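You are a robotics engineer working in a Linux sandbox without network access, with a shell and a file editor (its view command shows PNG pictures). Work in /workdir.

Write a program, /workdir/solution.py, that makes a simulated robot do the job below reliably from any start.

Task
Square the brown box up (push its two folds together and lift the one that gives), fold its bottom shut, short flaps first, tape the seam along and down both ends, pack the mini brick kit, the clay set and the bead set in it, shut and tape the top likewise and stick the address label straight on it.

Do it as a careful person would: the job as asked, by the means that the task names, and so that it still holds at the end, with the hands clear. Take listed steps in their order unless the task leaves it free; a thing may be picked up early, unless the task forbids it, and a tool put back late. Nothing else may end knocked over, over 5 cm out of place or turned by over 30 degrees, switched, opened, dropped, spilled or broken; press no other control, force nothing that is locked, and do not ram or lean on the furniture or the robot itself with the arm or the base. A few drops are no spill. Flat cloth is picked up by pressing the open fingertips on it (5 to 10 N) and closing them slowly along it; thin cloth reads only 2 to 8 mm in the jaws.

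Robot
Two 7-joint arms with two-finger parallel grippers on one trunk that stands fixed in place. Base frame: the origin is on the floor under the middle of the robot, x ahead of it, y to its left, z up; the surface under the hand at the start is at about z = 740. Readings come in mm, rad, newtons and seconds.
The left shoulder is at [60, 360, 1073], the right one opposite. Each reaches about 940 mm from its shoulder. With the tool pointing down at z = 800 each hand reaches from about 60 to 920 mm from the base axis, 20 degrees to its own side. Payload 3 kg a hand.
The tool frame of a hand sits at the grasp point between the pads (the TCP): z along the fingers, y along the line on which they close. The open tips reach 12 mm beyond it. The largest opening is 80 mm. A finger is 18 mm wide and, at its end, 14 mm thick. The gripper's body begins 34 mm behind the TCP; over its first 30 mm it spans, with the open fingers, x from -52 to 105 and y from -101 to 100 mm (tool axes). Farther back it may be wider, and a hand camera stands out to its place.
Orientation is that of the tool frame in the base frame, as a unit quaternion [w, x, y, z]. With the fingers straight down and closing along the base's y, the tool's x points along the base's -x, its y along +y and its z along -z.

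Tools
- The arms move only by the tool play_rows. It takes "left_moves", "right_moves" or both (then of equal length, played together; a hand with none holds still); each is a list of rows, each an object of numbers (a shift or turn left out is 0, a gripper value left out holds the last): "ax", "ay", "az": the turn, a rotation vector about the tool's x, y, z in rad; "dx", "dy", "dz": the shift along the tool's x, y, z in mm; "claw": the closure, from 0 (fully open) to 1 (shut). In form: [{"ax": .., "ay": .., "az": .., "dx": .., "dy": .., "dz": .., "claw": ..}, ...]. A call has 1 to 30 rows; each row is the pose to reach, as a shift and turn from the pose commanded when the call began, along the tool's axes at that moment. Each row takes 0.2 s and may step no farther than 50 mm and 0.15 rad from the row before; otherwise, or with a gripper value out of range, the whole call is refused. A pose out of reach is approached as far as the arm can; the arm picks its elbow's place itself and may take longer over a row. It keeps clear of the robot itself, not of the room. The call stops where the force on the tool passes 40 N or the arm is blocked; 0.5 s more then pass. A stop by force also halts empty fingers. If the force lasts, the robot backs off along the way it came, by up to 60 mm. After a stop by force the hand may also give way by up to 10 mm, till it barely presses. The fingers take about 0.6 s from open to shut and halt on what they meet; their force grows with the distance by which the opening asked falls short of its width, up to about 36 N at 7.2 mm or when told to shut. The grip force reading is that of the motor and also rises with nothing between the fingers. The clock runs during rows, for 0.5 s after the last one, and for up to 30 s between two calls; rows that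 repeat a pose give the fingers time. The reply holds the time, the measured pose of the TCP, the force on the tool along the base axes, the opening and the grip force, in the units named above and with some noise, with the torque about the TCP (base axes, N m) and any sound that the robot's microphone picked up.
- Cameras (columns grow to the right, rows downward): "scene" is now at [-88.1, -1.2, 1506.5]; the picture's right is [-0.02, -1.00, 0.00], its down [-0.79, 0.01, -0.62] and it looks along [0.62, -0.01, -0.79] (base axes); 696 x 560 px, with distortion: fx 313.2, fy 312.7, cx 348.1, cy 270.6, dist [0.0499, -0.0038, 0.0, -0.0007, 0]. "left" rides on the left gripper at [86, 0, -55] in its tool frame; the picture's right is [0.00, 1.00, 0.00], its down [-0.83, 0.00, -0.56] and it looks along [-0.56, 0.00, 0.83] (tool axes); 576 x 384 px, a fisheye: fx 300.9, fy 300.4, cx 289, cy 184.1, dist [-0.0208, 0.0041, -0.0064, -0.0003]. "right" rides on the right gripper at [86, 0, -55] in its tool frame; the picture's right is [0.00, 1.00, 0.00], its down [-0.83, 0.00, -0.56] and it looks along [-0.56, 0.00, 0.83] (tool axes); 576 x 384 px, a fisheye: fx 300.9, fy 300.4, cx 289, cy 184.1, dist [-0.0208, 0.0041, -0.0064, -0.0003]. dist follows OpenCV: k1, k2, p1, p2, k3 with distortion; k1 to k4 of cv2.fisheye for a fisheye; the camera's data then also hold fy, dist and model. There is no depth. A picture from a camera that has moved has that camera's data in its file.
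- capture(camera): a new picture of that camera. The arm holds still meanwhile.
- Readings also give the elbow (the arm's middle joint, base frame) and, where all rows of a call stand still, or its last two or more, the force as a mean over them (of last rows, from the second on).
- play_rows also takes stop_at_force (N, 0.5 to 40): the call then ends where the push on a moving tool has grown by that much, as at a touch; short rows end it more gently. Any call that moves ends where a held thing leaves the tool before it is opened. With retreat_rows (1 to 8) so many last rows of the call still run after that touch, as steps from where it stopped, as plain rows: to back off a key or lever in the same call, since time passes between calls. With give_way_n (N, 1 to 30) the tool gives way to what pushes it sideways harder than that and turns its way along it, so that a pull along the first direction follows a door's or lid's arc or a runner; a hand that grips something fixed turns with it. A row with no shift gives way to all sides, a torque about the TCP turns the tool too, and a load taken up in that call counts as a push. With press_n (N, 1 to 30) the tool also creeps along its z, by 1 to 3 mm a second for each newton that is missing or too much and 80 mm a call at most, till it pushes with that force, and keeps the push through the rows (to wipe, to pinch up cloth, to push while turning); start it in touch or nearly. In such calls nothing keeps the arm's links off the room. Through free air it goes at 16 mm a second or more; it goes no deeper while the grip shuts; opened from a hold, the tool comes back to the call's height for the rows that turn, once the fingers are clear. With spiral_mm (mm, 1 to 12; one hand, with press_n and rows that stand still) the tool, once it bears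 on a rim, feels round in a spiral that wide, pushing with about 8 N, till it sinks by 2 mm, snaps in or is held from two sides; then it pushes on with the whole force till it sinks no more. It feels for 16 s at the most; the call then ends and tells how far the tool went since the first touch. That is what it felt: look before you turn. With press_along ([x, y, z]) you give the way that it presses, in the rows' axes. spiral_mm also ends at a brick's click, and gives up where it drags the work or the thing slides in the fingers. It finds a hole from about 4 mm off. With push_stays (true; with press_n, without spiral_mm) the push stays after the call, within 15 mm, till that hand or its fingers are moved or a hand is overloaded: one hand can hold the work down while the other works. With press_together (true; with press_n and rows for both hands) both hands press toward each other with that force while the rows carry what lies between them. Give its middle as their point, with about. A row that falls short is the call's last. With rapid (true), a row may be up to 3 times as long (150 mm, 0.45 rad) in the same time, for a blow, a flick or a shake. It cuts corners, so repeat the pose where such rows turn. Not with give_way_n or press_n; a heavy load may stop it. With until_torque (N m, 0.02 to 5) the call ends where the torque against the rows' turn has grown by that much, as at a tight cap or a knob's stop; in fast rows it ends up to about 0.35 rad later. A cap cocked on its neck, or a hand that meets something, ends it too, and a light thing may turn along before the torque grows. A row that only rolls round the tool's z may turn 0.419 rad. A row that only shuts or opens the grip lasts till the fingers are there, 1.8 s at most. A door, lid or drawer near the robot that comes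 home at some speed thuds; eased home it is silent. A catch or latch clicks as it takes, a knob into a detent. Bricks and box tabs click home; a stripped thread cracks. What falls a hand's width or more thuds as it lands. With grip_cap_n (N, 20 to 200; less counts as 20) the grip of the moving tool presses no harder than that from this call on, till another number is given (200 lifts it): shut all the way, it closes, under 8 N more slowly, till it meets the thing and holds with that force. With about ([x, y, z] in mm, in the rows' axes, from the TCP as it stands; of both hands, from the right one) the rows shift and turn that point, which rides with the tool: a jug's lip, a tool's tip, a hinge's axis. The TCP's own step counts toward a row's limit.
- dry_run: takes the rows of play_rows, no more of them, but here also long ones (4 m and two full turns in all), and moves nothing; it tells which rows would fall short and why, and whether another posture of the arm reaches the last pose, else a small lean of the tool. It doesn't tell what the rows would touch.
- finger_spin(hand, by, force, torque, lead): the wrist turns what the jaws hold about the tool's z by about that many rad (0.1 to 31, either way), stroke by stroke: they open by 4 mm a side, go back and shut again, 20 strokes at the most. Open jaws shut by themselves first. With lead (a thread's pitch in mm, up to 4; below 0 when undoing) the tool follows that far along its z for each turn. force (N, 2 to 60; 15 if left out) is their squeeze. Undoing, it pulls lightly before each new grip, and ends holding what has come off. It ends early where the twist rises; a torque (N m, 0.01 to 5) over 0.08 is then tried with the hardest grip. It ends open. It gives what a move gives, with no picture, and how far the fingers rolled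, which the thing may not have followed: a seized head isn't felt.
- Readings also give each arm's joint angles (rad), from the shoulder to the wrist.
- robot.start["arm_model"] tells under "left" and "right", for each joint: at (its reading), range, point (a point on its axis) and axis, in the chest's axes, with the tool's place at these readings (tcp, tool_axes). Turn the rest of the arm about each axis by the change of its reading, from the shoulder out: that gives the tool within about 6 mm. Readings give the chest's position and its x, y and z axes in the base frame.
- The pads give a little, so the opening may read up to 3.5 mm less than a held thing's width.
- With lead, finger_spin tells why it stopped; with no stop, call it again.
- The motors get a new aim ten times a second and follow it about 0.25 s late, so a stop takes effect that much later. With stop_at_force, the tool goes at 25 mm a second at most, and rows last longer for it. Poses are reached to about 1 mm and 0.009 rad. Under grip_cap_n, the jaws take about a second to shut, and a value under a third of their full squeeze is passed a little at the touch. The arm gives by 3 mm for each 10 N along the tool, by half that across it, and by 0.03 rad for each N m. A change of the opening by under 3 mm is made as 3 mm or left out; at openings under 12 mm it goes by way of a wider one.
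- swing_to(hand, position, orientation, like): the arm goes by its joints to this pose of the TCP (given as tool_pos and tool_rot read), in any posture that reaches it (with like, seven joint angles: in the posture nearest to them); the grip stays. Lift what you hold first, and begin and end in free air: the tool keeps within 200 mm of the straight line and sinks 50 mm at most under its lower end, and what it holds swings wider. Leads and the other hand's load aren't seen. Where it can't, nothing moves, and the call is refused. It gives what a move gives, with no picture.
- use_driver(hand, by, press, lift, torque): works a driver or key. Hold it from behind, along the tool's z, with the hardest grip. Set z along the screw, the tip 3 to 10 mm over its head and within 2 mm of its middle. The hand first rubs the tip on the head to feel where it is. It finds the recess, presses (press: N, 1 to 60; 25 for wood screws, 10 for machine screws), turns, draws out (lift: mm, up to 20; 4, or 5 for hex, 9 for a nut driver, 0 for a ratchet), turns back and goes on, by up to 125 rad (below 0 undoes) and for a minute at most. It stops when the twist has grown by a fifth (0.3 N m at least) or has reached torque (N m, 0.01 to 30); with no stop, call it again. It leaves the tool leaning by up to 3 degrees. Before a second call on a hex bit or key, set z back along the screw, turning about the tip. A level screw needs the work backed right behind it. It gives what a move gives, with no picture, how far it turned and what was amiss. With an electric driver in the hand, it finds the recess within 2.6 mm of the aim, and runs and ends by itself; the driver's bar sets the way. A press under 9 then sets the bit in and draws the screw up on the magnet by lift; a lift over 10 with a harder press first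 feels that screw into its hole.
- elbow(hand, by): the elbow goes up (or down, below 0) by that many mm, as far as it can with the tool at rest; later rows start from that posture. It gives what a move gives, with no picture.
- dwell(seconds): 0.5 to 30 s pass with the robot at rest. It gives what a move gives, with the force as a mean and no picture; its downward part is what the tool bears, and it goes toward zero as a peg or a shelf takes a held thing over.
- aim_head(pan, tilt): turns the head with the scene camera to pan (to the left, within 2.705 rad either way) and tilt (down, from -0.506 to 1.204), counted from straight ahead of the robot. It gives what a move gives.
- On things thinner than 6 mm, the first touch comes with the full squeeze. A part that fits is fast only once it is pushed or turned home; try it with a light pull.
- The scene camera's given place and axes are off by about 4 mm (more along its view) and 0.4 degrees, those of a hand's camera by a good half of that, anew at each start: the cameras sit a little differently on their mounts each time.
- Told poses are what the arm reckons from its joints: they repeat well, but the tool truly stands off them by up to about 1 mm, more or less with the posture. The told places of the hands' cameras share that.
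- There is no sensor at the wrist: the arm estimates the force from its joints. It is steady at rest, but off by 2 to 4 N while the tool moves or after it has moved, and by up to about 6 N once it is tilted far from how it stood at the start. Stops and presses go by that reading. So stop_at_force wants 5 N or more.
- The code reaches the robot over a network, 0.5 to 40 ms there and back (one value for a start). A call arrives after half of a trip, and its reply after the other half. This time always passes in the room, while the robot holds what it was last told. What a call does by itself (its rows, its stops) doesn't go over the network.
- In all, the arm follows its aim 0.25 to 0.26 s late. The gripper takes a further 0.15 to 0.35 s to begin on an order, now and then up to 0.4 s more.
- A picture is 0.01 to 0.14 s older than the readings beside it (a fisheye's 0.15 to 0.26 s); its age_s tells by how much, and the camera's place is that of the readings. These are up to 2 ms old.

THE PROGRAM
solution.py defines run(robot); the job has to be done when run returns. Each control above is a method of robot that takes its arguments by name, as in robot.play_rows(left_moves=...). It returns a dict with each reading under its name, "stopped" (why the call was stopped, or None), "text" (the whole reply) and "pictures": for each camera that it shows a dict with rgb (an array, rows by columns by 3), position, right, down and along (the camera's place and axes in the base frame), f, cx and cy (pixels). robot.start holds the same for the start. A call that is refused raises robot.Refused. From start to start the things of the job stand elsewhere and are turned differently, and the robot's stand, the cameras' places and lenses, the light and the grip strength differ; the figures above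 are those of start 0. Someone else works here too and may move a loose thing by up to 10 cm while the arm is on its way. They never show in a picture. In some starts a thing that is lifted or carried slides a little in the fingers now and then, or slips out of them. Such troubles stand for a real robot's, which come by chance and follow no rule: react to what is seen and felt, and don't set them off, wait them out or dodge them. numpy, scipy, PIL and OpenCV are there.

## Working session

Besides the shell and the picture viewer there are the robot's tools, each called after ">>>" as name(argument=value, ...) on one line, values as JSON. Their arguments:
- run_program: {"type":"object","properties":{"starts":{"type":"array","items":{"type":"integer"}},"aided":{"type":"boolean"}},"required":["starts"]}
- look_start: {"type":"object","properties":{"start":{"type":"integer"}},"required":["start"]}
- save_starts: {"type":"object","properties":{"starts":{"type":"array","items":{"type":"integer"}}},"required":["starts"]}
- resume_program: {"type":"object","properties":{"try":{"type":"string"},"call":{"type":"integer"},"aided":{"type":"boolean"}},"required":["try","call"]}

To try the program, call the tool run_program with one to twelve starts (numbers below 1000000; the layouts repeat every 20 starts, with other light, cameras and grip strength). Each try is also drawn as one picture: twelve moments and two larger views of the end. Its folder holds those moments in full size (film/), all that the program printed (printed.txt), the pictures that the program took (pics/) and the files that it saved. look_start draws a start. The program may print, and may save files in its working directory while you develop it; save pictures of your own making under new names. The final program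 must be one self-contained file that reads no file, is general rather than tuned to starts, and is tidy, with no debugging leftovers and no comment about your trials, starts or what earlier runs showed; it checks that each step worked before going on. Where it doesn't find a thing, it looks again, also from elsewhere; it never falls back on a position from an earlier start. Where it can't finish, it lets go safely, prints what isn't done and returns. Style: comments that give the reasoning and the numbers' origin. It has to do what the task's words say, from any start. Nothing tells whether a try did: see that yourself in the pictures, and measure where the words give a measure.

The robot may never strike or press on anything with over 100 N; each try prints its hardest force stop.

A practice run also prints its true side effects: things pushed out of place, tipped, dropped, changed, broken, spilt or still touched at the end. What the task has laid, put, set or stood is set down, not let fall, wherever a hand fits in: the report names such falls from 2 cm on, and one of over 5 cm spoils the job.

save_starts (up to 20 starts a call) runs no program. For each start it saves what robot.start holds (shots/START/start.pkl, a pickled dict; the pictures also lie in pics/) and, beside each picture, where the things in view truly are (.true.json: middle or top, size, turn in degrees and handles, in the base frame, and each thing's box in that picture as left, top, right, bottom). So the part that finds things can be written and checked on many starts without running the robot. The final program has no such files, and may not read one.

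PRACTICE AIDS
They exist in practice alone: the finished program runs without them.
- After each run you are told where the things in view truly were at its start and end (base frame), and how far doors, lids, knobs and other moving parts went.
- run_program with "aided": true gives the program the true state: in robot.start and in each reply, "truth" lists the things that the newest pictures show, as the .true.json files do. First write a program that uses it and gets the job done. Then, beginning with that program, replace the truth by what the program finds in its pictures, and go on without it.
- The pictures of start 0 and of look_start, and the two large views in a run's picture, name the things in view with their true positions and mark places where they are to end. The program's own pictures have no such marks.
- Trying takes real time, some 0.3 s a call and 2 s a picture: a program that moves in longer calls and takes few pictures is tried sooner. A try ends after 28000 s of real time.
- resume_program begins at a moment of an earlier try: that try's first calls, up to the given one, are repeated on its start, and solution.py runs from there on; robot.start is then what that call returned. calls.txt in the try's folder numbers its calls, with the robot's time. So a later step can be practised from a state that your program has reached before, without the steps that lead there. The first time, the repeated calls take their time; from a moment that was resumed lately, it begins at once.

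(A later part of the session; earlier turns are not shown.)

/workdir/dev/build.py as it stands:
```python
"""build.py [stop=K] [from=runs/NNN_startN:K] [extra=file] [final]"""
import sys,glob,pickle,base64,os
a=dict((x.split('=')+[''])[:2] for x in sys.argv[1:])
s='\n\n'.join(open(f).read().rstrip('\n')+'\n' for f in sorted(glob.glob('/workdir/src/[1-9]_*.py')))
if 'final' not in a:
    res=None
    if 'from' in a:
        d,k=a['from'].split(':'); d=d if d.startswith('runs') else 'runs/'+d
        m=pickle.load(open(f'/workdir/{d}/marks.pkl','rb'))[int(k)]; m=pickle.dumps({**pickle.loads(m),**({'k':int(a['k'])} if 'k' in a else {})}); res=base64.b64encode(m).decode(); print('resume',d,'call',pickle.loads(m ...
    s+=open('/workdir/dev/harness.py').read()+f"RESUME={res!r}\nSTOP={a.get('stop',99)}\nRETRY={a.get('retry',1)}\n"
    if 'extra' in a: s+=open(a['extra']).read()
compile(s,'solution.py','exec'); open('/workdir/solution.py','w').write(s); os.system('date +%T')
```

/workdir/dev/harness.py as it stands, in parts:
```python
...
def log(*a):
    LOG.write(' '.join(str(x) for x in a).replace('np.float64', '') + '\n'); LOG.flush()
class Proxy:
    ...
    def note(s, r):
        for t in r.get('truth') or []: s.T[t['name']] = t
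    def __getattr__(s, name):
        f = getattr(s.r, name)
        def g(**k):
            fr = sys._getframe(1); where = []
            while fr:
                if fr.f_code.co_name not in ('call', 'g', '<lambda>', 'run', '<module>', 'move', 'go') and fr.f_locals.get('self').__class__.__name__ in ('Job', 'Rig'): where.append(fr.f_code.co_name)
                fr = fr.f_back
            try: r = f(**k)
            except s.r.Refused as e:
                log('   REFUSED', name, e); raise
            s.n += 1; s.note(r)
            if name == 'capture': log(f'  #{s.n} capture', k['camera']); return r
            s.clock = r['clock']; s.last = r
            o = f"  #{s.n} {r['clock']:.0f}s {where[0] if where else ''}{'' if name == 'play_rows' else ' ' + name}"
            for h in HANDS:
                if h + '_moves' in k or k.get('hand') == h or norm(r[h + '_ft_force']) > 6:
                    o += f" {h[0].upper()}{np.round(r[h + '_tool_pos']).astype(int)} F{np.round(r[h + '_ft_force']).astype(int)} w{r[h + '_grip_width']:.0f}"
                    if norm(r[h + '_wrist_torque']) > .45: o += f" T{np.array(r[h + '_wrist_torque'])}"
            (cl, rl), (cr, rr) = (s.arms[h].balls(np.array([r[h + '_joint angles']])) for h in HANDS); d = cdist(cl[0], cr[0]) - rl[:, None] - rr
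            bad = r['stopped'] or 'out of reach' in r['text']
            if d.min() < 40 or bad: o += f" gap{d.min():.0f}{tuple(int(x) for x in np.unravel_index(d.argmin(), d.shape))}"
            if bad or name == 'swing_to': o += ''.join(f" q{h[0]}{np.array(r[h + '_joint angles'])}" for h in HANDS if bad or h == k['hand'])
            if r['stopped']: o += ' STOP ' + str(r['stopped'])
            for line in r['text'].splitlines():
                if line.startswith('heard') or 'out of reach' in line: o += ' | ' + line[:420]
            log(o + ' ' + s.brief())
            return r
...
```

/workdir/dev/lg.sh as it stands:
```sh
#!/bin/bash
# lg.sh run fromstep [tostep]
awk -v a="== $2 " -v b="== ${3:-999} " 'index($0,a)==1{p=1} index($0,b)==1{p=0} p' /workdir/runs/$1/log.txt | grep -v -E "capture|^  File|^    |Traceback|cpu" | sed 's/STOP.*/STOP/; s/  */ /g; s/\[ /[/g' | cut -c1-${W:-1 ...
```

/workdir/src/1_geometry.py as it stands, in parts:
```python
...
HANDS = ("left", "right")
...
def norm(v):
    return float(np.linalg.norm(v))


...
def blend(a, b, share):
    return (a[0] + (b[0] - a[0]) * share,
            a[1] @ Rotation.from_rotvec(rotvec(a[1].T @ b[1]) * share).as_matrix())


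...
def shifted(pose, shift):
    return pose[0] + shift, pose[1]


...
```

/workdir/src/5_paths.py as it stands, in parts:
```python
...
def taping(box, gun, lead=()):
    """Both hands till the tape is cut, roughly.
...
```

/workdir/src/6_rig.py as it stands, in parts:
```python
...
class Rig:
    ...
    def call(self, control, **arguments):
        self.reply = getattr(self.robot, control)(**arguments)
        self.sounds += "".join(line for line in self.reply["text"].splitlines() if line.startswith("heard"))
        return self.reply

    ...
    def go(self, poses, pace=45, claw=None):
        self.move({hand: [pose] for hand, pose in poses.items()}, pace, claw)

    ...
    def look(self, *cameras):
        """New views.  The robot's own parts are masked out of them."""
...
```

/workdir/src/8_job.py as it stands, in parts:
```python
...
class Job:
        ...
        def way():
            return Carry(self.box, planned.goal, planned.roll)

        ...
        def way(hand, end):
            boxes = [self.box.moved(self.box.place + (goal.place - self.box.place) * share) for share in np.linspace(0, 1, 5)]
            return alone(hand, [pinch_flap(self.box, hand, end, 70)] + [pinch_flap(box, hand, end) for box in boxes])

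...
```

```bash
cd /workdir; W=200 dev/lg.sh 044_start27 5 | sed 's/ t[0-9?,-]* *$//'; echo; W=260 dev/lg.sh 044_start38 4 | sed 's/box\[.*//'; grep -n -E "^ *379" runs/044_start22/calls.txt | cut -c1-600
```

```text
== 5 fold_short_flaps (call 80, 105s)
 #81 108s swing swing_to L[510 2 1130] F[0 -2 -1] w80 ql[-1.5 -0.1 2.1 1.9 0.1 1.2 0.2] 
 #82 110s swing swing_to R[365 -361 1130] F[-1 0 0] w80 qr[-1.2 -1.3 0.8 2.6 0.7 1.7 -0.4] 
 #83 111s enter L[511 2 1130] F[1 -2 1] w80 R[365 -361 1130] F[-1 -1 0] w80 
 #84 112s approach L[511 2 1060] F[2 -2 2] w80 R[364 -361 1061] F[0 0 1] w80 
 refit [437.8 -179.4 68.1] -> [438.4 -179.4 68.6] skew 0.7 flaps [4. 3. 5. -0. 2. 3. 7. 5.] match 0.77 true [438.5 -179. 876. -112. 90. ]
 #88 114s fold_short_flaps L[507 -8 990] F[2 -1 2] w80 R[369 -351 990] F[-1 0 1] w80 box[358 -146 876] y-112 w90 b1,1,0,0
 #89 120s fold_short_flaps L[494 -40 902] F[-1 -6 4] w80 R[382 -320 902] F[0 4 4] w80 box[357 -146 876] y-112 w89 b162,166,0,0
 #90 122s fold_short_flaps dwell L[495 -40 902] F[0 -6 4] w80 
 #91 124s fold_short_flaps L[490 -49 995] F[-1 -1 -2] w80 R[385 -310 995] F[-1 0 -1] w80 box[357 -146 876] y-111 w89 b92,94,0,0
== 6 fold_long_flaps (call 91, 124s)
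 #92 126s rise L[490 -49 1130] F[1 -2 1] w80 R[386 -311 1130] F[0 1 0] w80 
 #93 127s enter L[493 61 1130] F[1 -1 -1] w80 
 #94 130s swing swing_to R[493 -419 1130] F[1 2 0] w80 T[-0.4 0.1 0.3] qr[-1. -0.2 0.8 2. 0.1 1.6 -0.2] 
 #95 131s enter L[492 60 1130] F[1 -1 -1] w80 R[493 -419 1130] F[1 3 1] w80 T[-0.5 0.1 0.3] 
 refit [437.8 -179.4 68.1] -> [438.5 -178.1 68.3] skew 1.6 flaps [95. 95. 1. 1. 3. 3. 6. 7.] match 0.85 true [437.5 -178.5 876. -111. 90. ]
 #99 133s swing swing_to R[470 -430 1130] F[-1 0 0] w80 qr[-0. -0.4 -0.1 2.4 -0.1 1.2 -0.1] 
 #100 137s swing swing_to L[288 -178 1130] F[4 0 0] w80 ql[-0.1 0.4 1.6 2. -1.2 1.4 1.4] box[357 -146 876] y-111 w89 b92,94,0,0
 #101 138s enter L[288 -178 1130] F[4 0 0] w80 
 #102 142s swing swing_to R[554 -283 1130] F[-1 1 0] w80 T[-0.5 -0. 0.2] gap39(20, 7) qr[-0.3 0.1 0.4 1.7 0.2 1.8 -2.7] 
 #103 144s enter R[554 -282 1130] F[0 0 1] w24 gap39(20, 7) 
 #104 144s approach L[287 -178 1066] F[2 -1 1] w80 T[0.1 0.5 0.1] R[553 -283 1048] F[1 2 2] w24 T[-0.5 0.1 0.2] 
 refit [438.5 -178.1 68.3] -> [431.4 -177.6 66.2] skew 1.4 flaps [95. 95. 5. -0. -0. 1. 6. 3.] match 0.81 true [437.5 -178.5 876. -111. 90. ]
 #108 146s fold_standing_flaps L[311 -187 1015] F[3 -1 -1] w80 R[520 -270 990] F[1 1 1] w24 T[-0.4 0.1 0.2] 
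 #109 151s fold_standing_flaps L[391 -216 992] F[-2 -1 5] w80 R[472 -251 943] F[3 -1 13] w25 T[-0.5 0.1 0.4] box[359 -150 876] y-109 w89 b92,94,90,46
 #110 152s hold_down R[472 -251 943] F[2 -2 16] w25 T[-0.5 0.1 0.4] 
 #111 153s take_over L[416 -223 954] F[-2 0 4] w80 R[472 -252 943] F[2 -3 16] w25 T[-0.5 0.1 0.3] box[359 -151 876] y-109 w89 b92,94,90,82
 #112 154s hold_down L[418 -224 949] F[-2 2 5] w80 R[472 -251 943] F[2 -2 16] w25 T[-0.5 0.1 0.3] box[359 -151 876] y-109 w89 b92,94,90,85
 #113 155s hold_down L[418 -224 947] F[-1 1 5] w80 R[471 -251 943] F[1 -2 17] w25 T[-0.5 0.1 0.3] box[358 -151 876] y-109 w89 b92,94,90,87
 #114 156s hold_down L[418 -224 945] F[-1 0 6] w80 R[471 -251 943] F[1 -2 16] w25 T[-0.5 0.1 0.3] box[358 -151 876] y-109 w89 b92,94,90,89
 #115 156s hold_down L[419 -224 944] F[-1 2 8] w80 R[472 -251 943] F[1 -2 16] w25 T[-0.5 0.1 0.3] box[358 -151 876] y-109 w89 b92,94,90,90
 #116 157s hold_down L[419 -224 943] F[-1 0 11] w80 R[472 -251 943] F[1 -2 16] w25 T[-0.5 0.1 0.3] 
 #117 158s hold_down L[419 -224 943] F[-1 0 13] w80 R[472 -251 943] F[1 -2 16] w25 T[-0.5 0.1 0.3] 
 #118 159s take_over L[419 -224 943] F[-1 0 13] w80 R[492 -259 983] F[1 2 1] w24 T[-0.6 -0. 0.2] box[359 -151 876] y-109 w89 b92,94,90,90
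 #119 160s hold_down L[419 -224 943] F[-1 0 14] w80 
 #120 161s hold_down L[419 -224 943] F[0 0 16] w80 
 #121 161s hold_down L[419 -224 943] F[-1 1 18] w80 box[359 -151 876] y-109 w89 b92,94,90,90
 #122 164s rise L[419 -224 943] F[0 0 17] w80 R[493 -259 1130] F[0 1 1] w24 box[359 -151 876] y-109 w89 b92,94,90,90
 #123 168s enter L[419 -224 943] F[0 0 17] w80 R[564 -309 1159] F[0 2 -2] w64 
 refit [438.5 -178.1 68.3] -> [440.4 -179.5 71.4] skew 0.8 flaps [90. 90. 90. 90. 3. 3. 6. 7.] match 0.89 true [440.5 -181. 876. -109. 90. ]
== 7 fetch_gun (call 125, 168s)
 #126 171s enter L[419 -224 943] F[0 0 17] w80 R[442 -616 1129] F[-1 0 0] w64 box[359 -151 876] y-109 w88 b92,94,90,90
 #127 173s fetch_gun L[419 -224 943] F[-2 1 17] w80 R[441 -615 879] F[-1 1 1] w64 
 find tape gun: [478.8 -591.3 10.7] (0.0s) err [-0.2 4.7 0.7]
 #129 174s fetch_gun L[419 -224 943] F[-2 1 17] w80 R[438 -617 809] F[0 0 1] w64 
 #130 175s fetch_gun L[419 -224 943] F[-1 0 16] w80 R[438 -616 768] F[-1 1 1] w64 
 #131 177s grip L[419 -224 943] F[-1 0 16] w80 R[438 -616 769] F[0 1 2] w22 
== 8 start_tape (call 131, 177s)
 #132 184s start_tape L[419 -224 943] F[0 0 17] w80 R[510 27 1225] F[1 1 -2] w22 T[-0.7 -0.3 0.3] 
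 #133 187s start_tape L[419 -224 943] F[-1 0 17] w80 R[499 -4 1065] F[1 0 -2] w22 T[-0.6 -0.4 0.2] 
 #134 187s roll L[419 -224 943] F[-1 1 17] w80 R[498 -8 1066] F[1 1 -3] w22 T[-0.6 -0.1 0.3] 
 #135 188s roll L[419 -224 943] F[0 0 17] w80 R[497 -10 1066] F[0 1 -2] w22 T[-0.7 -0.2 0.2] 
 #136 189s roll L[419 -224 943] F[0 1 17] w80 R[497 -12 1065] F[0 2 -2] w22 T[-0.6 -0.2 0.2] 
 #137 189s roll L[419 -224 943] F[-1 0 17] w80 R[496 -14 1066] F[2 2 -1] w22 T[-0.4 -0.3 0.1] 
 #138 190s roll L[419 -224 943] F[-1 0 17] w80 R[495 -16 1066] F[2 3 -2] w22 
 #139 191s roll L[419 -224 943] F[0 0 17] w80 R[494 -19 1065] F[2 5 -2] w22 
 #140 192s roll L[419 -224 943] F[-1 0 17] w80 R[493 -21 1065] F[2 4 -3] w22 
 #141 192s roll L[419 -224 943] F[-1 0 17] w80 R[493 -24 1065] F[1 5 -2] w22 
 #142 193s roll L[419 -224 943] F[-1 0 17] w80 R[492 -26 1066] F[3 6 -3] w23 
 #143 194s roll L[419 -224 943] F[-1 0 16] w80 R[492 -27 1065] F[3 6 -2] w23 
 #144 195s roll L[419 -224 943] F[-1 0 17] w80 R[492 -28 1076] F[2 5 -4] w23 box[358 -151 876] y-109 w88 b92,94,90,90
 #145 196s roll L[419 -224 943] F[0 0 17] w80 R[490 -29 1087] F[3 5 -3] w23 
 #146 196s roll L[419 -224 943] F[-1 0 17] w80 R[491 -31 1098] F[2 5 -4] w23 
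 #147 197s roll L[419 -224 943] F[0 0 17] w80 R[490 -32 1110] F[3 3 -2] w23 T[-0.1 -0.4 -0.1] 
 #148 202s start_tape L[419 -224 943] F[-1 1 17] w80 R[465 -107 1128] F[1 2 -2] w22 T[-0.7 -0.2 0.4] gap34(8, 16) 
 #149 202s roll L[419 -224 943] F[-1 0 17] w80 R[466 -105 1127] F[1 1 -1] w22 T[-0.8 -0.3 0.3] gap35(8, 16) 
 #150 203s roll L[419 -224 943] F[-1 1 17] w80 R[465 -105 1126] F[1 1 -2] w22 T[-0.7 -0.2 0.2] gap34(8, 16) 
 #151 204s roll L[419 -224 943] F[0 0 17] w80 R[466 -105 1124] F[0 2 -2] w22 T[-0.8 -0.2 0.3] gap35(8, 16) 
 #152 204s roll L[419 -224 943] F[-1 0 17] w80 R[465 -105 1123] F[0 2 -2] w22 T[-0.8 -0.3 0.4] gap34(8, 16) 
 #153 205s roll L[419 -224 943] F[-1 0 17] w80 R[465 -105 1123] F[0 1 -1] w22 T[-0.7 -0.2 0.3] gap34(8, 16) 
 #154 206s roll L[419 -224 943] F[0 0 17] w80 R[465 -105 1122] F[2 0 5] w22 T[-0.6 -0.1 0.4] gap35(8, 16) 
 #155 207s roll L[419 -224 943] F[-1 0 17] w80 R[465 -105 1122] F[2 0 8] w22 T[-0.5 -0.1 0.4] gap34(8, 16) 
 #156 207s roll L[419 -224 943] F[-1 1 17] w80 R[463 -111 1122] F[1 2 5] w22 gap34(8, 16) 
 #157 208s roll L[419 -224 943] F[-1 1 17] w80 R[461 -118 1121] F[0 2 8] w22 gap34(8, 16) 
 #158 209s roll L[419 -224 943] F[0 1 17] w80 R[459 -124 1121] F[2 2 6] w22 gap34(8, 16) 
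== 9 make_way (call 158, 209s)
 #159 211s make_way L[386 -150 951] F[2 -4 0] w80 box[345 -121 876] y-113 w88 b92,94,53,84
 #160 212s hold_down L[387 -150 947] F[2 0 1] w80 box[345 -121 876] y-113 w88 b92,94,53,90
 #161 213s hold_down L[386 -150 944] F[1 0 1] w80 
 #162 214s hold_down L[386 -151 944] F[1 1 7] w80 
 #163 214s hold_down L[386 -151 944] F[2 2 12] w80 
 #164 215s hold_down L[386 -151 943] F[2 2 15] w80 
== 10 finish_tape (call 164, 215s)
 #165 216s roll L[386 -151 943] F[2 2 15] w80 R[459 -125 1121] F[2 1 3] w24 
 #166 216s roll L[386 -151 943] F[1 2 15] w80 R[459 -125 1121] F[2 1 5] w24 
 #167 217s roll L[386 -151 943] F[2 3 15] w80 R[459 -126 1120] F[3 0 8] w24 
 #168 218s roll L[386 -151 943] F[1 2 14] w80 R[451 -148 1117] F[4 3 5] w24 
 #169 219s roll L[386 -152 943] F[1 0 14] w79 R[443 -172 1113] F[2 6 0] w25 
 #170 221s roll L[386 -152 943] F[2 -1 13] w79 R[435 -197 1110] F[2 4 1] w25 T[-0.1 -0.5 0.2] 
 #171 222s roll L[386 -153 943] F[1 -2 14] w79 R[427 -219 1106] F[3 6 -2] w26 box[345 -122 876] y-113 w88 b92,94,48,90
 #172 223s roll L[385 -152 943] F[2 -1 13] w79 R[419 -244 1103] F[2 1 4] w25 box[344 -121 876] y-113 w88 b92,94,40,90
 #173 224s roll L[386 -152 943] F[1 -1 14] w80 R[410 -268 1098] F[1 1 3] w25 
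 #174 225s roll L[386 -152 943] F[2 -1 13] w80 R[403 -291 1093] F[0 1 4] w25 box[345 -122 876] y-113 w88 b92,94,40,90
 #175 226s roll L[386 -152 943] F[2 -2 13] w80 R[395 -315 1088] F[2 3 3] w25 T[0.1 -0.1 0.5] box[345 -122 876] y-113 w88 b92,94,39,90
 #176 227s roll L[386 -152 943] F[2 -2 13] w80 R[387 -336 1083] F[1 5 5] w26 T[0. -0.5 0.6] box[345 -122 876] y-113 w88 b92,94,36,90
 #177 228s roll L[386 -152 943] F[2 -1 14] w80 R[379 -360 1077] F[0 4 3] w26 box[346 -122 876] y-113 w88 b92,94,37,90
 #178 230s roll L[386 -152 943] F[2 -1 14] w80 R[371 -384 1070] F[2 1 4] w25 box[346 -122 876] y-113 w88 b92,94,39,90
 #179 231s roll L[386 -152 943] F[2 -2 14] w80 R[364 -406 1064] F[0 2 4] w25 box[346 -122 876] y-113 w88 b92,94,38,90
 #180 235s finish_tape L[386 -152 943] F[1 -1 14] w80 R[346 -458 1029] F[1 0 -3] w24 T[-0.8 -0.1 0.2] box[345 -122 876] y-113 w88 b92,94,43,90
 #181 236s roll L[386 -152 943] F[1 -2 14] w80 R[348 -456 1028] F[1 0 -2] w24 T[-0.9 -0.2 0.2] 
 #182 236s roll L[386 -152 943] F[1 -1 14] w80 R[348 -455 1028] F[1 0 -2] w24 T[-0.9 -0.2 0.2] 
 #183 237s roll L[386 -152 943] F[1 -2 14] w80 R[348 -454 1029] F[1 0 -2] w24 T[-0.8 -0.2 0.2] 
 #184 238s roll L[386 -152 943] F[1 -1 14] w80 R[349 -453 1028] F[0 0 -3] w24 T[-0.8 -0.1 0.1] 
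 #185 238s roll L[386 -152 943] F[1 -1 14] w80 R[349 -452 1029] F[1 0 -3] w24 T[-0.8 -0.1 0.1] 
 #186 239s roll L[386 -152 943] F[1 -1 14] w80 R[349 -451 1028] F[0 0 -2] w24 T[-0.9 -0.2 0.1] 
 #187 240s roll L[386 -152 943] F[1 -1 14] w80 R[349 -450 1029] F[1 0 -2] w24 T[-0.9 -0.2 0.2] box[346 -122 876] y-113 w88 b92,94,43,90
 #188 241s roll L[386 -152 943] F[1 0 14] w80 R[350 -448 1029] F[2 0 -3] w24 T[-0.9 -0.1 0.2] 
 #189 241s roll L[386 -152 943] F[1 -1 14] w80 R[350 -447 1028] F[2 0 -2] w24 T[-0.9 -0.1 0.2] 
 #190 242s roll L[386 -152 943] F[1 -1 14] w80 R[351 -446 1028] F[2 0 -2] w24 T[-0.9 -0.2 0.1] 
 #191 243s roll L[386 -152 943] F[1 -1 14] w80 R[351 -445 1028] F[2 0 -2] w24 T[-0.9 -0.1 0.1] 
 #192 243s roll L[386 -152 943] F[1 -1 14] w80 R[351 -444 1028] F[1 0 -2] w24 T[-0.9 -0.2 0.1] 
 #193 244s roll L[386 -152 943] F[1 -1 14] w80 R[352 -443 1028] F[1 0 -2] w24 T[-0.9 -0.3 0.1] 
 #194 245s roll L[386 -152 943] F[1 -1 14] w80 R[353 -441 1028] F[2 0 -2] w24 T[-0.9 -0.3 0. ] 
<run_path>.Trouble: the tape gun did not meet the box

== end (call 194, 245s)

== 4 turn_bottom_up (call 93, 102s)
 #94 122s enter R[415 -526 1130] F[-3 -1 0] w30 T[0.3 -0.7 -0.6] 
 #95 126s swing swing_to L[293 -181 1130] F[0 -1 -2] w80 ql[-0.3 -0.9 1.4 2.3 1.3 0.4 -1. ] 
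 #96 127s enter L[293 -181 1130] F[0 -1 0] w30 R[415 -526 1130] F[-2 0 2] w30 T[0.1 -0.5 -0.4] 
 #97 128s approach L[293 -181 975] F[0 1 0] w30 R[415 -526 976] F[-3 2 1] w30 T[-0.1 -0.6 -0.4] 
 refit [369.3 -348.3 109.5] -> [372. -345.3 109.3] skew -1.7 flaps [-2. 1. -2. 0. 2. -2. -2. 0.] match 0.75 true [372.5 -347.5 828.5 -71. 0. ]
 #101 131s carry L[305 -216 866] F[0 -1 -1] w30 R[403 -491 866] F[-2 2 2] w30 T[-0.2 -0.5 -0.4] 
 #102 132s feel L[307 -219 866] F[0 -1 -1] w30 R[401 -488 866] F[-2 0 1] w30 T[-0. -0.6 -0.2] 
 #103 132s feel L[308 -221 866] F[0 -1 -1] w30 R[401 -487 866] F[-2 0 1] w30 T[-0.1 -0.7 -0.3] 
 #104 133s feel L[307 -222 866] F[0 -1 -1] w30 R[400 -485 866] F[-3 1 1] w30 T[0. -0.7 -0.4] 
 #105 134s feel L[308 -223 866] F[-1 2 -2] w30 R[400 -484 867] F[-1 -2 1] w30 T[0.1 -0.5 -0.2] 
 #106 135s feel L[308 -223 866] F[-2 4 -1] w30 R[400 -484 867] F[0 -5 0] w30 T[0. -0.6 -0.2] 
 #107 135s feel L[308 -224 866] F[-3 9 -1] w30 R[400 -485 867] F[2 -8 0] w30 T[-0. -0.5 -0.3] 
 #108 138s carry L[308 -224 1032] F[-4 10 -2] w30 R[400 -485 1033] F[2 -9 1] w30 T[0.1 -0.5 -0.5] 
 #109 139s carry L[330 -204 1033] F[-4 10 -1] w30 R[405 -470 1036] F[3 -11 0] w30 T[0.1 -0.6 -0.3] gap156(15, 10) ql[-1.7 -0.3 2.9 1.8 2.8 -0.3 -3.1] qr[0.8 -1.2 -1.3 2.5 -0.4 1.3 -1.9] | left hand out of reach, approached as far as the arm can: row 3 (row 3: 
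<run_path>.Stopped: a pose was out of reach

== end (call 109, 139s)
379:379 496.9 s play_rows
```

```bash
cd /workdir; W=200 dev/lg.sh 044_start24 7 10 | sed 's/ t[0-9?,-]* *$//; s/L\[[^]]*\] F\[[^]]*\] w[0-9]*//'; ls runs/044_start27/film; grep -c rip runs/044_start2[247]/log.txt;  W=200 dev/lg.sh 044_start22 7 9 | sed 's/ t[0-9?,-]* *$//; s/L\[[^]]*\] F\[[^]]*\] w[0-9]*//'
```

```text
== 7 fetch_gun (call 121, 159s)
 #122 161s swing swing_to  R[643 -580 1131] F[0 2 0] w64 qr[-0.8 0.2 0.5 1.7 -0.1 1.3 -0.5] 
 #123 162s enter  R[643 -580 1131] F[0 2 -1] w64 
 #124 163s fetch_gun  R[643 -579 879] F[0 0 0] w64 
 find tape gun: [683.2 -550.4 14.1] (0.0s) err [4.2 0.6 0.1]
 #126 165s fetch_gun  R[644 -578 809] F[-1 1 -1] w64 
 #127 166s fetch_gun  R[643 -578 770] F[0 1 1] w64 
 #128 168s grip  R[644 -578 769] F[-2 1 1] w22 T[0.2 -0.3 0.3] 
== 8 start_tape (call 128, 168s)
 #129 174s start_tape  R[534 19 1226] F[-3 -1 -3] w22 T[0.1 -0.5 -0.3] 
 #130 176s start_tape  R[524 -13 1064] F[-1 1 -3] w22 
 #131 177s roll  R[522 -17 1065] F[-1 1 -3] w22 
 #132 178s roll  R[521 -19 1065] F[-2 1 -3] w22 
 #133 178s roll  R[520 -20 1065] F[-2 3 -4] w22 T[0.4 -0.3 -0.1] 
 #134 179s roll  R[520 -22 1064] F[0 4 -3] w22 T[0.6 -0.5 -0.1] 
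 #135 180s roll  R[519 -25 1065] F[1 5 -3] w22 T[1. -0.6 -0.1] | heard: rip 
 #136 181s roll  R[519 -27 1066] F[2 7 -3] w22 T[1.1 -0.7 -0.1] 
 #137 181s roll  R[518 -27 1066] F[2 7 -2] w22 T[1.1 -0.8 -0.1] 
 #138 182s roll  R[518 -27 1077] F[1 6 -4] w22 T[1.1 -0.7 -0.4] | heard: rip box[380 -155 877] y-109 w89 b92,95,90,90
 #139 183s roll  R[519 -28 1087] F[0 5 -5] w22 T[1.1 -0.7 -0.4] 
 #140 184s roll  R[518 -29 1099] F[1 4 -4] w22 T[1.3 -0.6 -0.4] | heard: rip 
 #141 185s roll  R[518 -30 1110] F[0 6 -3] w22 T[1.2 -0.7 -0.2] 
 #142 189s start_tape  R[492 -106 1128] F[-2 0 -3] w22 gap39(8, 16) box[381 -154 876] y-109 w89 b92,95,90,90
 #143 190s roll  R[488 -114 1126] F[-2 1 -2] w22 gap39(8, 16) 
 #144 191s roll  R[489 -114 1126] F[-3 1 -3] w22 gap39(8, 16) 
 #145 191s roll  R[488 -114 1124] F[-2 0 -2] w22 gap39(8, 16) 
 #146 192s roll  R[489 -114 1123] F[-2 0 -2] w22 gap39(8, 16) 
 #147 193s roll  R[489 -113 1122] F[-3 0 -1] w22 gap39(8, 16) | heard: rip 
 #148 194s roll  R[488 -114 1122] F[-2 0 3] w22 T[0.4 -0.4 -0.1] gap39(8, 16) 
 #149 194s roll  R[488 -114 1122] F[-3 -1 7] w22 T[0.4 -0.3 -0.1] gap39(8, 16) 
 #150 195s roll  R[486 -120 1121] F[-2 1 3] w22 T[0.5 -0.3 -0.1] gap38(8, 16) 
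 #151 196s roll  R[484 -126 1121] F[-2 1 6] w22 T[0.7 -0.4 -0.2] gap39(8, 16) 
 #152 196s roll  R[482 -132 1121] F[-2 2 6] w22 T[0.6 -0.4 -0.2] gap39(8, 16) | heard: rip 
== 9 make_way (call 152, 196s)
 #153 199s make_way  box[379 -154 876] y-109 w89 b92,95,90,90
 #154 200s hold_down  
 #155 200s hold_down  
 #156 201s hold_down  
 #157 202s hold_down  
 #158 202s hold_down  
00_0s.png
01_12s.png
02_31s.png
03_54s.png
04_74s.png
05_87s.png
06_111s.png
07_127s.png
08_145s.png
09_169s.png
10_216s.png
11_245s.png
runs/044_start22/log.txt:38
runs/044_start24/log.txt:25
runs/044_start27/log.txt:1
== 7 fetch_gun (call 204, 260s)
 #205 262s swing swing_to  R[470 -430 1131] F[2 -2 -1] w64 qr[-0.2 -0.4 -0. 2.4 -0. 1.2 -0.2] box[341 -123 876] y-109 w88 b94,95,90,90
 #206 264s enter  R[498 -462 1131] F[0 -1 -1] w64 
 #207 265s fetch_gun  R[498 -461 879] F[0 -1 -2] w64 
 find tape gun: [538.7 -434.9 13.3] (0.0s) err [3.7 0.1 0.3]
 #209 266s fetch_gun  R[499 -462 810] F[-1 -1 -2] w64 
 #210 268s fetch_gun  R[499 -462 769] F[0 0 -1] w64 
 #211 269s grip  R[498 -461 770] F[1 0 0] w22 
== 8 start_tape (call 211, 269s)
 #212 275s start_tape  R[488 54 1225] F[1 -1 -8] w22 T[-0.1 0.7 -0.1] 
 #213 277s start_tape  R[478 23 1065] F[0 0 -7] w22 T[-0.1 0.6 0. ] box[341 -123 876] y-109 w88 b94,95,90,90
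 #214 278s roll  R[477 18 1065] F[0 0 -8] w22 T[-0.1 0.6 0.1] box[341 -123 876] y-109 w88 b94,95,90,90
 #215 278s roll  R[476 16 1065] F[0 -1 -7] w22 T[-0.1 0.5 -0.1] 
 #216 279s roll  R[475 14 1065] F[2 0 -8] w22 T[0.1 0.6 -0.1] 
 #217 280s roll  R[474 12 1065] F[2 4 -7] w22 T[0.5 0.3 -0. ] 
 #218 280s roll  R[473 10 1065] F[3 4 -7] w22 T[0.7 0.2 -0.1] | heard: rip 
 #219 281s roll  R[473 8 1065] F[4 7 -7] w22 T[0.9 0.2 0.2] 
 #220 282s roll  R[473 9 1065] F[3 5 -7] w22 T[0.8 0.2 0.1] 
 #221 283s roll  R[473 8 1077] F[3 4 -9] w22 T[1. 0.3 -0.2] | heard: rip 
 #222 284s roll  R[472 8 1088] F[3 5 -10] w22 T[0.9 0.4 -0.3] gap38(8, 15) 
 #223 285s roll  R[472 7 1099] F[2 4 -10] w22 T[1. 0.3 -0.3] gap36(8, 15) | heard: rip 
 #224 286s roll  R[473 6 1110] F[3 6 -8] w22 T[0.9 0.2 -0.1] gap36(8, 15) 
 #225 290s start_tape  R[448 -69 1128] F[1 1 -8] w22 T[-0.2 0.7 0.1] gap26(8, 16) 
 #226 291s roll  R[444 -80 1127] F[1 0 -8] w22 T[-0.3 0.7 0.1] gap26(8, 16) 
 #227 291s roll  R[444 -79 1126] F[0 0 -7] w22 T[-0.3 0.6 0.1] gap25(8, 16) 
 #228 292s roll  R[444 -79 1124] F[0 0 -7] w22 T[-0.3 0.6 -0. ] gap25(8, 16) 
 #229 293s roll  R[444 -79 1124] F[0 0 -4] w22 T[-0.2 0.7 0. ] gap26(8, 16) 
 #230 294s roll  R[444 -79 1124] F[0 0 -1] w22 T[-0.1 0.7 -0. ] gap25(8, 16) | heard: rip 
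 #231 294s roll  R[444 -79 1123] F[1 -1 3] w22 T[-0.2 0.6 -0. ] gap25(8, 16) 
 #232 295s roll  R[442 -85 1123] F[1 1 1] w22 T[0.3 0.5 -0.1] gap26(8, 16) 
 #233 296s roll  R[440 -91 1123] F[1 1 1] w22 T[0.3 0.5 0. ] gap27(8, 16) 
 #234 297s roll  R[438 -98 1123] F[0 1 2] w22 T[0.4 0.4 0.1] gap28(8, 16) | heard: rip 
```

View /workdir/runs/044_start27/film.png

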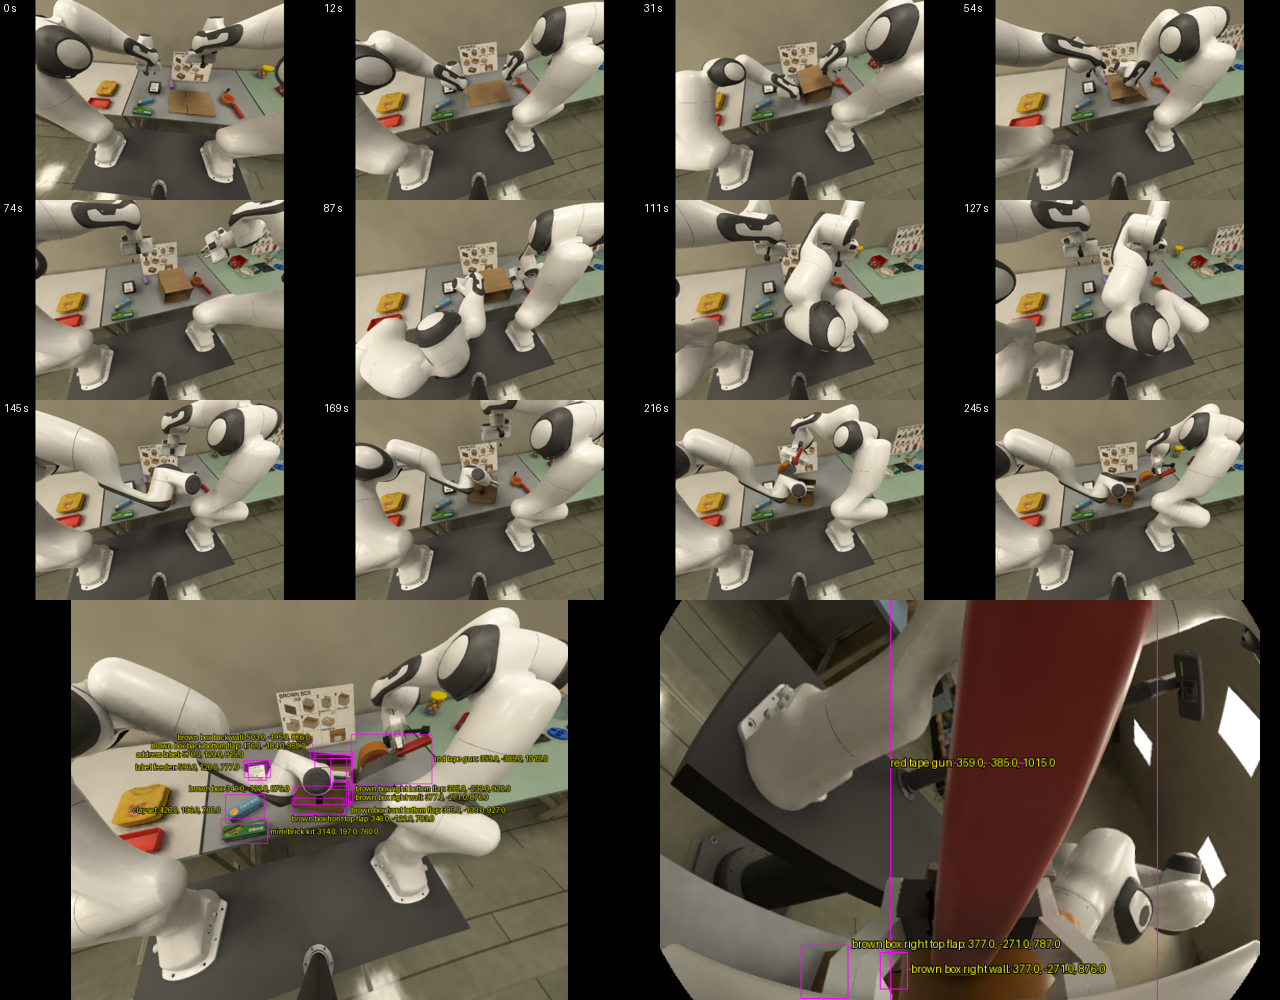

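```bash
cd /workdir; python - <<'E'
p='dev/harness.py'; s=open(p).read()
s=s.replace("""            (cl, rl), (cr, rr) =""","""            for t in r.get('truth') or []:
                for h in HANDS:
                    if t['name'] in ('red tape gun', 'mini brick kit', 'clay set', 'bead set', 'address label') and r[h + '_finger_force'] > 4:
                        w, x, y, z = r[h + '_tool_rot']; d = (np.array(t['centre']) - r[h + '_tool_pos']) @ Rotation.from_quat([x, y, z, w]).as_matrix()
                        if norm(d) < 90: o += f" {t['name'][-3:]}@{np.round(d).astype(int)} y{t['yaw']:.0f} t{t.get('tilt', 0):.0f} g{r[h + '_finger_force']:.0f}"
            (cl, rl), (cr, rr) =""")
open(p,'w').write(s)
E
cat > dev/x6.py <<'E'
def after(job,P):
    rig=job.rig; rig.look('right'); way=taping(job.box,job.gun.place)['right']
    p=rig.aim['right']
    for h in (10,30,80,160): rig.go({'right':shifted(p,Z*h)},20); rig.look('right')
    rig.call('dwell',seconds=3)
    rig.go({'right':way[2]},40)
    for k in (.25,.5,.75,1): rig.go({'right':blend(way[2],way[3],k)},40)
    rig.look('right','scene','left'); rig.call('dwell',seconds=3)
    log(P.T['red tape gun'])
E
python dev/build.py from=044_start27:7 stop=8 retry=0 extra=dev/x6.py
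```

```text
00:02:22
resume runs/044_start27 call 125
```

>>> resume_program(try="runs/044_start27", call=125, aided=true)

```text
start 27: the program ran to its end; ended at 197 s after 25 calls; force stops 0; side effects: order box back bottom is still touched; order box front bottom is still touched; order gun is still touched; picture: runs/045_start27/film.png
truly, at the start (base frame, mm): brown box middle [470.0, -155.0, 742.0], turned -90.0 degrees; mini brick kit middle [314.0, 197.0, 760.0], turned 87.0 degrees; brown box inside top [425.0, -155.0, 828.0], turned -90.0 degrees; clay set middle [426.0, 196.0, 760.0], turned -67.0 degrees; bead set middle [692.0, -53.0, 757.0], turned 8.0 degrees; address label middle [570.0, 120.0, 815.0], turned -90.0 degrees; label feeder middle [596.0, 120.0, 777.0], turned -90.0 degrees; brown box back top flap middle [564.0, -325.0, 752.0], turned to 0.0 degrees (shut 90.0, open 0.0); brown box front top flap middle [564.0, -155.0, 742.0], turned to 0.0 degrees (shut 90.0, open 0.0); brown box left top flap middle [560.0, -120.0, 749.0], turned to 0.0 degrees (shut 90.0, open 0.0); brown box back wall middle [470.0, -325.0, 752.0], turned to 178.0 degrees (shut 90.0, open 0.0); brown box left wall middle [470.0, -120.0, 749.0], turned to 2.0 degrees (shut 90.0, open 0.0); brown box back bottom flap middle [376.0, -325.0, 752.0], turned to 0.0 degrees (shut 90.0, open 0.0); brown box left bottom flap middle [380.0, -120.0, 749.0], turned to 0.0 degrees (shut 90.0, open 0.0); box leaflet middle [869.0, -260.0, 873.0], turned -90.0 degrees; brown box front bottom flap middle [376.0, -155.0, 742.0], turned to 0.0 degrees (shut 90.0, open 0.0)
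truly, at the end (base frame, mm): brown box middle [359.0, -151.0, 876.0], turned -109.0 degrees; mini brick kit middle [314.0, 197.0, 760.0], turned 87.0 degrees; clay set middle [426.0, 196.0, 760.0], turned -67.0 degrees; bead set middle [692.0, -53.0, 757.0], turned 8.0 degrees; address label middle [570.0, 120.0, 815.0], turned -90.0 degrees; brown box right bottom flap middle [416.0, -256.0, 920.0], turned to 94.5 degrees (shut 90.0, open 0.0); brown box front bottom flap middle [400.0, -165.0, 927.0], turned to 90.3 degrees (shut 90.0, open 0.0); brown box back bottom flap middle [481.0, -198.0, 927.0], turned to 90.4 degrees (shut 90.0, open 0.0); red tape gun middle [503.0, 48.0, 1182.0], turned 162.0 degrees; brown box right wall middle [401.0, -297.0, 876.0], turned to 88.4 degrees (shut 90.0, open 0.0); brown box back wall middle [522.0, -211.0, 876.0], turned to 91.6 degrees (shut 90.0, open 0.0); brown box right top flap middle [401.0, -297.0, 786.0], turned to -0.0 degrees (shut 90.0, open 0.0); brown box left wall middle [480.0, -66.0, 876.0], turned to 88.4 degrees (shut 90.0, open 0.0); brown box front top flap middle [359.0, -151.0, 783.0], turned to -0.1 degrees (shut 90.0, open 0.0); brown box back top flap middle [517.0, -210.0, 783.0], turned to 6.0 degrees (shut 90.0, open 0.0); brown box left top flap middle [480.0, -66.0, 786.0], turned to -0.0 degrees (shut 90.0, open 0.0)
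truly, parts that move: brown box back top flap turns from 90 (shut) to 0 (open) degrees: 0 at the start, 0 to 6.1 on the way, 6 at the end; brown box front top flap turns from 90 (shut) to 0 (open) degrees: 0 at the start, -0.2 to 0.7 on the way, -0.1 at the end; brown box left top flap turns from 90 (shut) to 0 (open) degrees: 0 at the start, 0 to 0 on the way, -0 at the end; brown box back wall turns from 90 (shut) to 0 (open) degrees: 178 at the start, 45.3 to 178 on the way, 91.6 at the end; brown box left wall turns from 90 (shut) to 0 (open) degrees: 2 at the start, 2 to 134.7 on the way, 88.4 at the end; brown box back bottom flap turns from 90 (shut) to 0 (open) degrees: 0 at the start, 0 to 90.4 on the way, 90.4 at the end; brown box left bottom flap turns from 90 (shut) to 0 (open) degrees: 0 at the start, 0 to 162.3 on the way, 92.1 at the end; brown box front bottom flap turns from 90 (shut) to 0 (open) degrees: 0 at the start, 0 to 90.3 on the way, 90.3 at the end
```

```bash
cd /workdir; W=400 dev/lg.sh 045_start27 7 | sed 's/box\[.*//; s/L\[[^]]*\] F\[[^]]*\] w[0-9]*//'; ls runs/045_start27/pics | tail -30; grep -h -o "finger_force[^,]*" runs/044_start2*/calls.txt | head -3; sed -n 1,3p runs/044_start22/calls.txt
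```

```text
== 7 fetch_gun (call 125, 169s)
 #126 171s enter  R[442 -616 1130] F[-1 2 0] w64 
 #127 173s fetch_gun  R[442 -616 878] F[-1 1 1] w64 
 find tape gun: [479.2 -592.7 10.6] (0.0s) err [0.2 3.3 0.6]
 #129 174s fetch_gun  R[438 -618 809] F[1 -1 1] w64 
 #130 175s fetch_gun  R[438 -618 768] F[0 1 1] w64 
 #131 177s grip  R[438 -618 768] F[1 -1 1] w22 gun@[-45 17 -1] y10 t0 g22 
 #133 178s  R[438 -617 777] F[0 1 -5] w22 gun@[-44 18 1] y11 t3 g22 
 #135 178s  R[438 -618 798] F[-1 1 -3] w22 T[-0.5 -0.3 0.1] gun@[-44 17 6] y11 t9 g22 
 #137 180s  R[438 -618 849] F[0 0 -3] w22 gun@[-42 18 13] y11 t19 g22 
 #139 181s  R[438 -618 928] F[-1 1 -5] w22 gun@[-43 18 14] y11 t18 g22 
 #141 185s dwell  gun@[-43 18 14] y11 t18 g22 
 #142 187s  R[438 -618 1225] F[-1 -1 -5] w22 gun@[-43 18 13] y11 t18 g22 
 #143 188s  R[456 -457 1226] F[1 1 -3] w22 gun@[-43 17 14] y8 t40 g22 
 #144 190s  R[475 -295 1225] F[0 2 -3] w22 T[-0.6 0.2 0.3] gun@[-42 17 14] y8 t63 g22 
 #145 191s  R[492 -134 1225] F[1 0 -2] w22 T[-0.6 -0.1 0.2] gun@[-42 17 14] y33 t86 g22 
 #146 193s  R[511 28 1225] F[2 1 -3] w22 T[-0.6 -0.3 0.2] gun@[-43 17 14] y162 t108 g22 
 #150 197s dwell  gun@[-42 17 14] y162 t108 g22 
{'name': 'red tape gun', 'centre': [503.0, 48.0, 1182.0], 'size': [307.0, 125.0, 58.0], 'yaw': 162.0, 'tilt': 108, 'foot_top_z': [1027.0, 1337.0], 'handles': [[525.0, 23.0, 1271.0]]}
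== end (call 150, 197s)
148_right.json
148_right.png
152_right.json
152_right.png
156_right.json
156_right.png
158_right.json
158_right.png
160_right.json
160_right.png
162_right.json
162_right.png
164_right.json
164_right.png
172_right.json
172_right.png
173_scene.json
173_scene.png
174_left.json
174_left.png
1 1.4 s aim_head
2 2.9 s play_rows
3 5.5 s play_rows
```

```bash
cd /workdir; grep -l dry_run dev/*.py runs/*/calls.txt; grep -h -B2 -A6 dry_run dev/base0.py dev/lib.py | head -60; grep "#109" runs/044_start38/log.txt; cat dev/replay.py; cat dev/dbg.py
```

```text
runs/003_start7/calls.txt
  #109 139s carry L[ 330 -204 1033] F[-4 10 -1] w30 R[ 405 -470 1036] F[  3 -11   0] w30 T[ 0.1 -0.6 -0.3] gap156(15, 10) ql[-1.7 -0.3  2.9  1.8  2.8 -0.3 -3.1] qr[ 0.8 -1.2 -1.3  2.5 -0.4  1.3 -1.9] | left hand out of reach, approached as far as the arm can: row 3 (row 3: joint 3, 5 at its end (1 is at the shoulder); short by 5.0 mm and 0.035 rad) box[ 373 -349 742] y-71 w88 b0,0,0,0 t0,-0,0,0 
"""Mock robot set to a checkpoint: J, M = at('025_start7', 6)"""
exec(open('/workdir/dev/mock.py').read())
H=open('/workdir/dev/harness.py').read(); exec(H[H.index('def freeze'):])
def at(run,k):
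    s=pickle.loads(pickle.load(open(f'/workdir/runs/{run}/marks.pkl','rb'))[k]); M=Mock(int(run.split('start')[1]))
    M.start=dict(s['last'],arm_model=s['arm_model']); M.arms={h:Arm(M.start,h) for h in HANDS}; M.q={h:np.array([s['last'][h+'_joint angles']]) for h in HANDS}; M.cmd=dict(s['aim'])
    J=Job(M); J.__dict__.update(thaw(s['job'])); J.rig.aim,J.rig.first=dict(s['aim']),s['first']; J.see_box=lambda *a,**k:0
    return J,M
def gap(M):
    (cl,rl),(cr,rr)=(M.arms[h].balls(M.q[h]) for h in HANDS); d=cdist(cl[0],cr[0])-rl[:,None]-rr; i,j=np.unravel_index(d.argmin(),d.shape); return round(d.min()),int(i),int(j),cl[0][i].round(),cr[0][j].round()
src=open('/workdir/dev/t5.py').read().rsplit("if __name__",1)[0]
exec(src)
e0=Rig.enter
def enter(s,paths,claw=None,hands=HANDS,staying=()):
    try: return e0(s,paths,claw,hands,staying)
    except Trouble:
        above={h for h in hands if h in paths}
        print('enter fail',{h:[p[0].round() for p in v][:6] for h,v in paths.items()},{h:(s.aim[h][0].round(),s.joints(h).round(1)) for h in HANDS})
        print([round(float(c[0]),2) for c in s.choices(paths,above,staying)[:5]],{h:[round(float(c[0]),2) for c in s.choices({h:paths[h]})[:1]] for h in paths})
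        raise
Rig.enter=enter
for n in eval(sys.argv[1]): mockrun(n)
```

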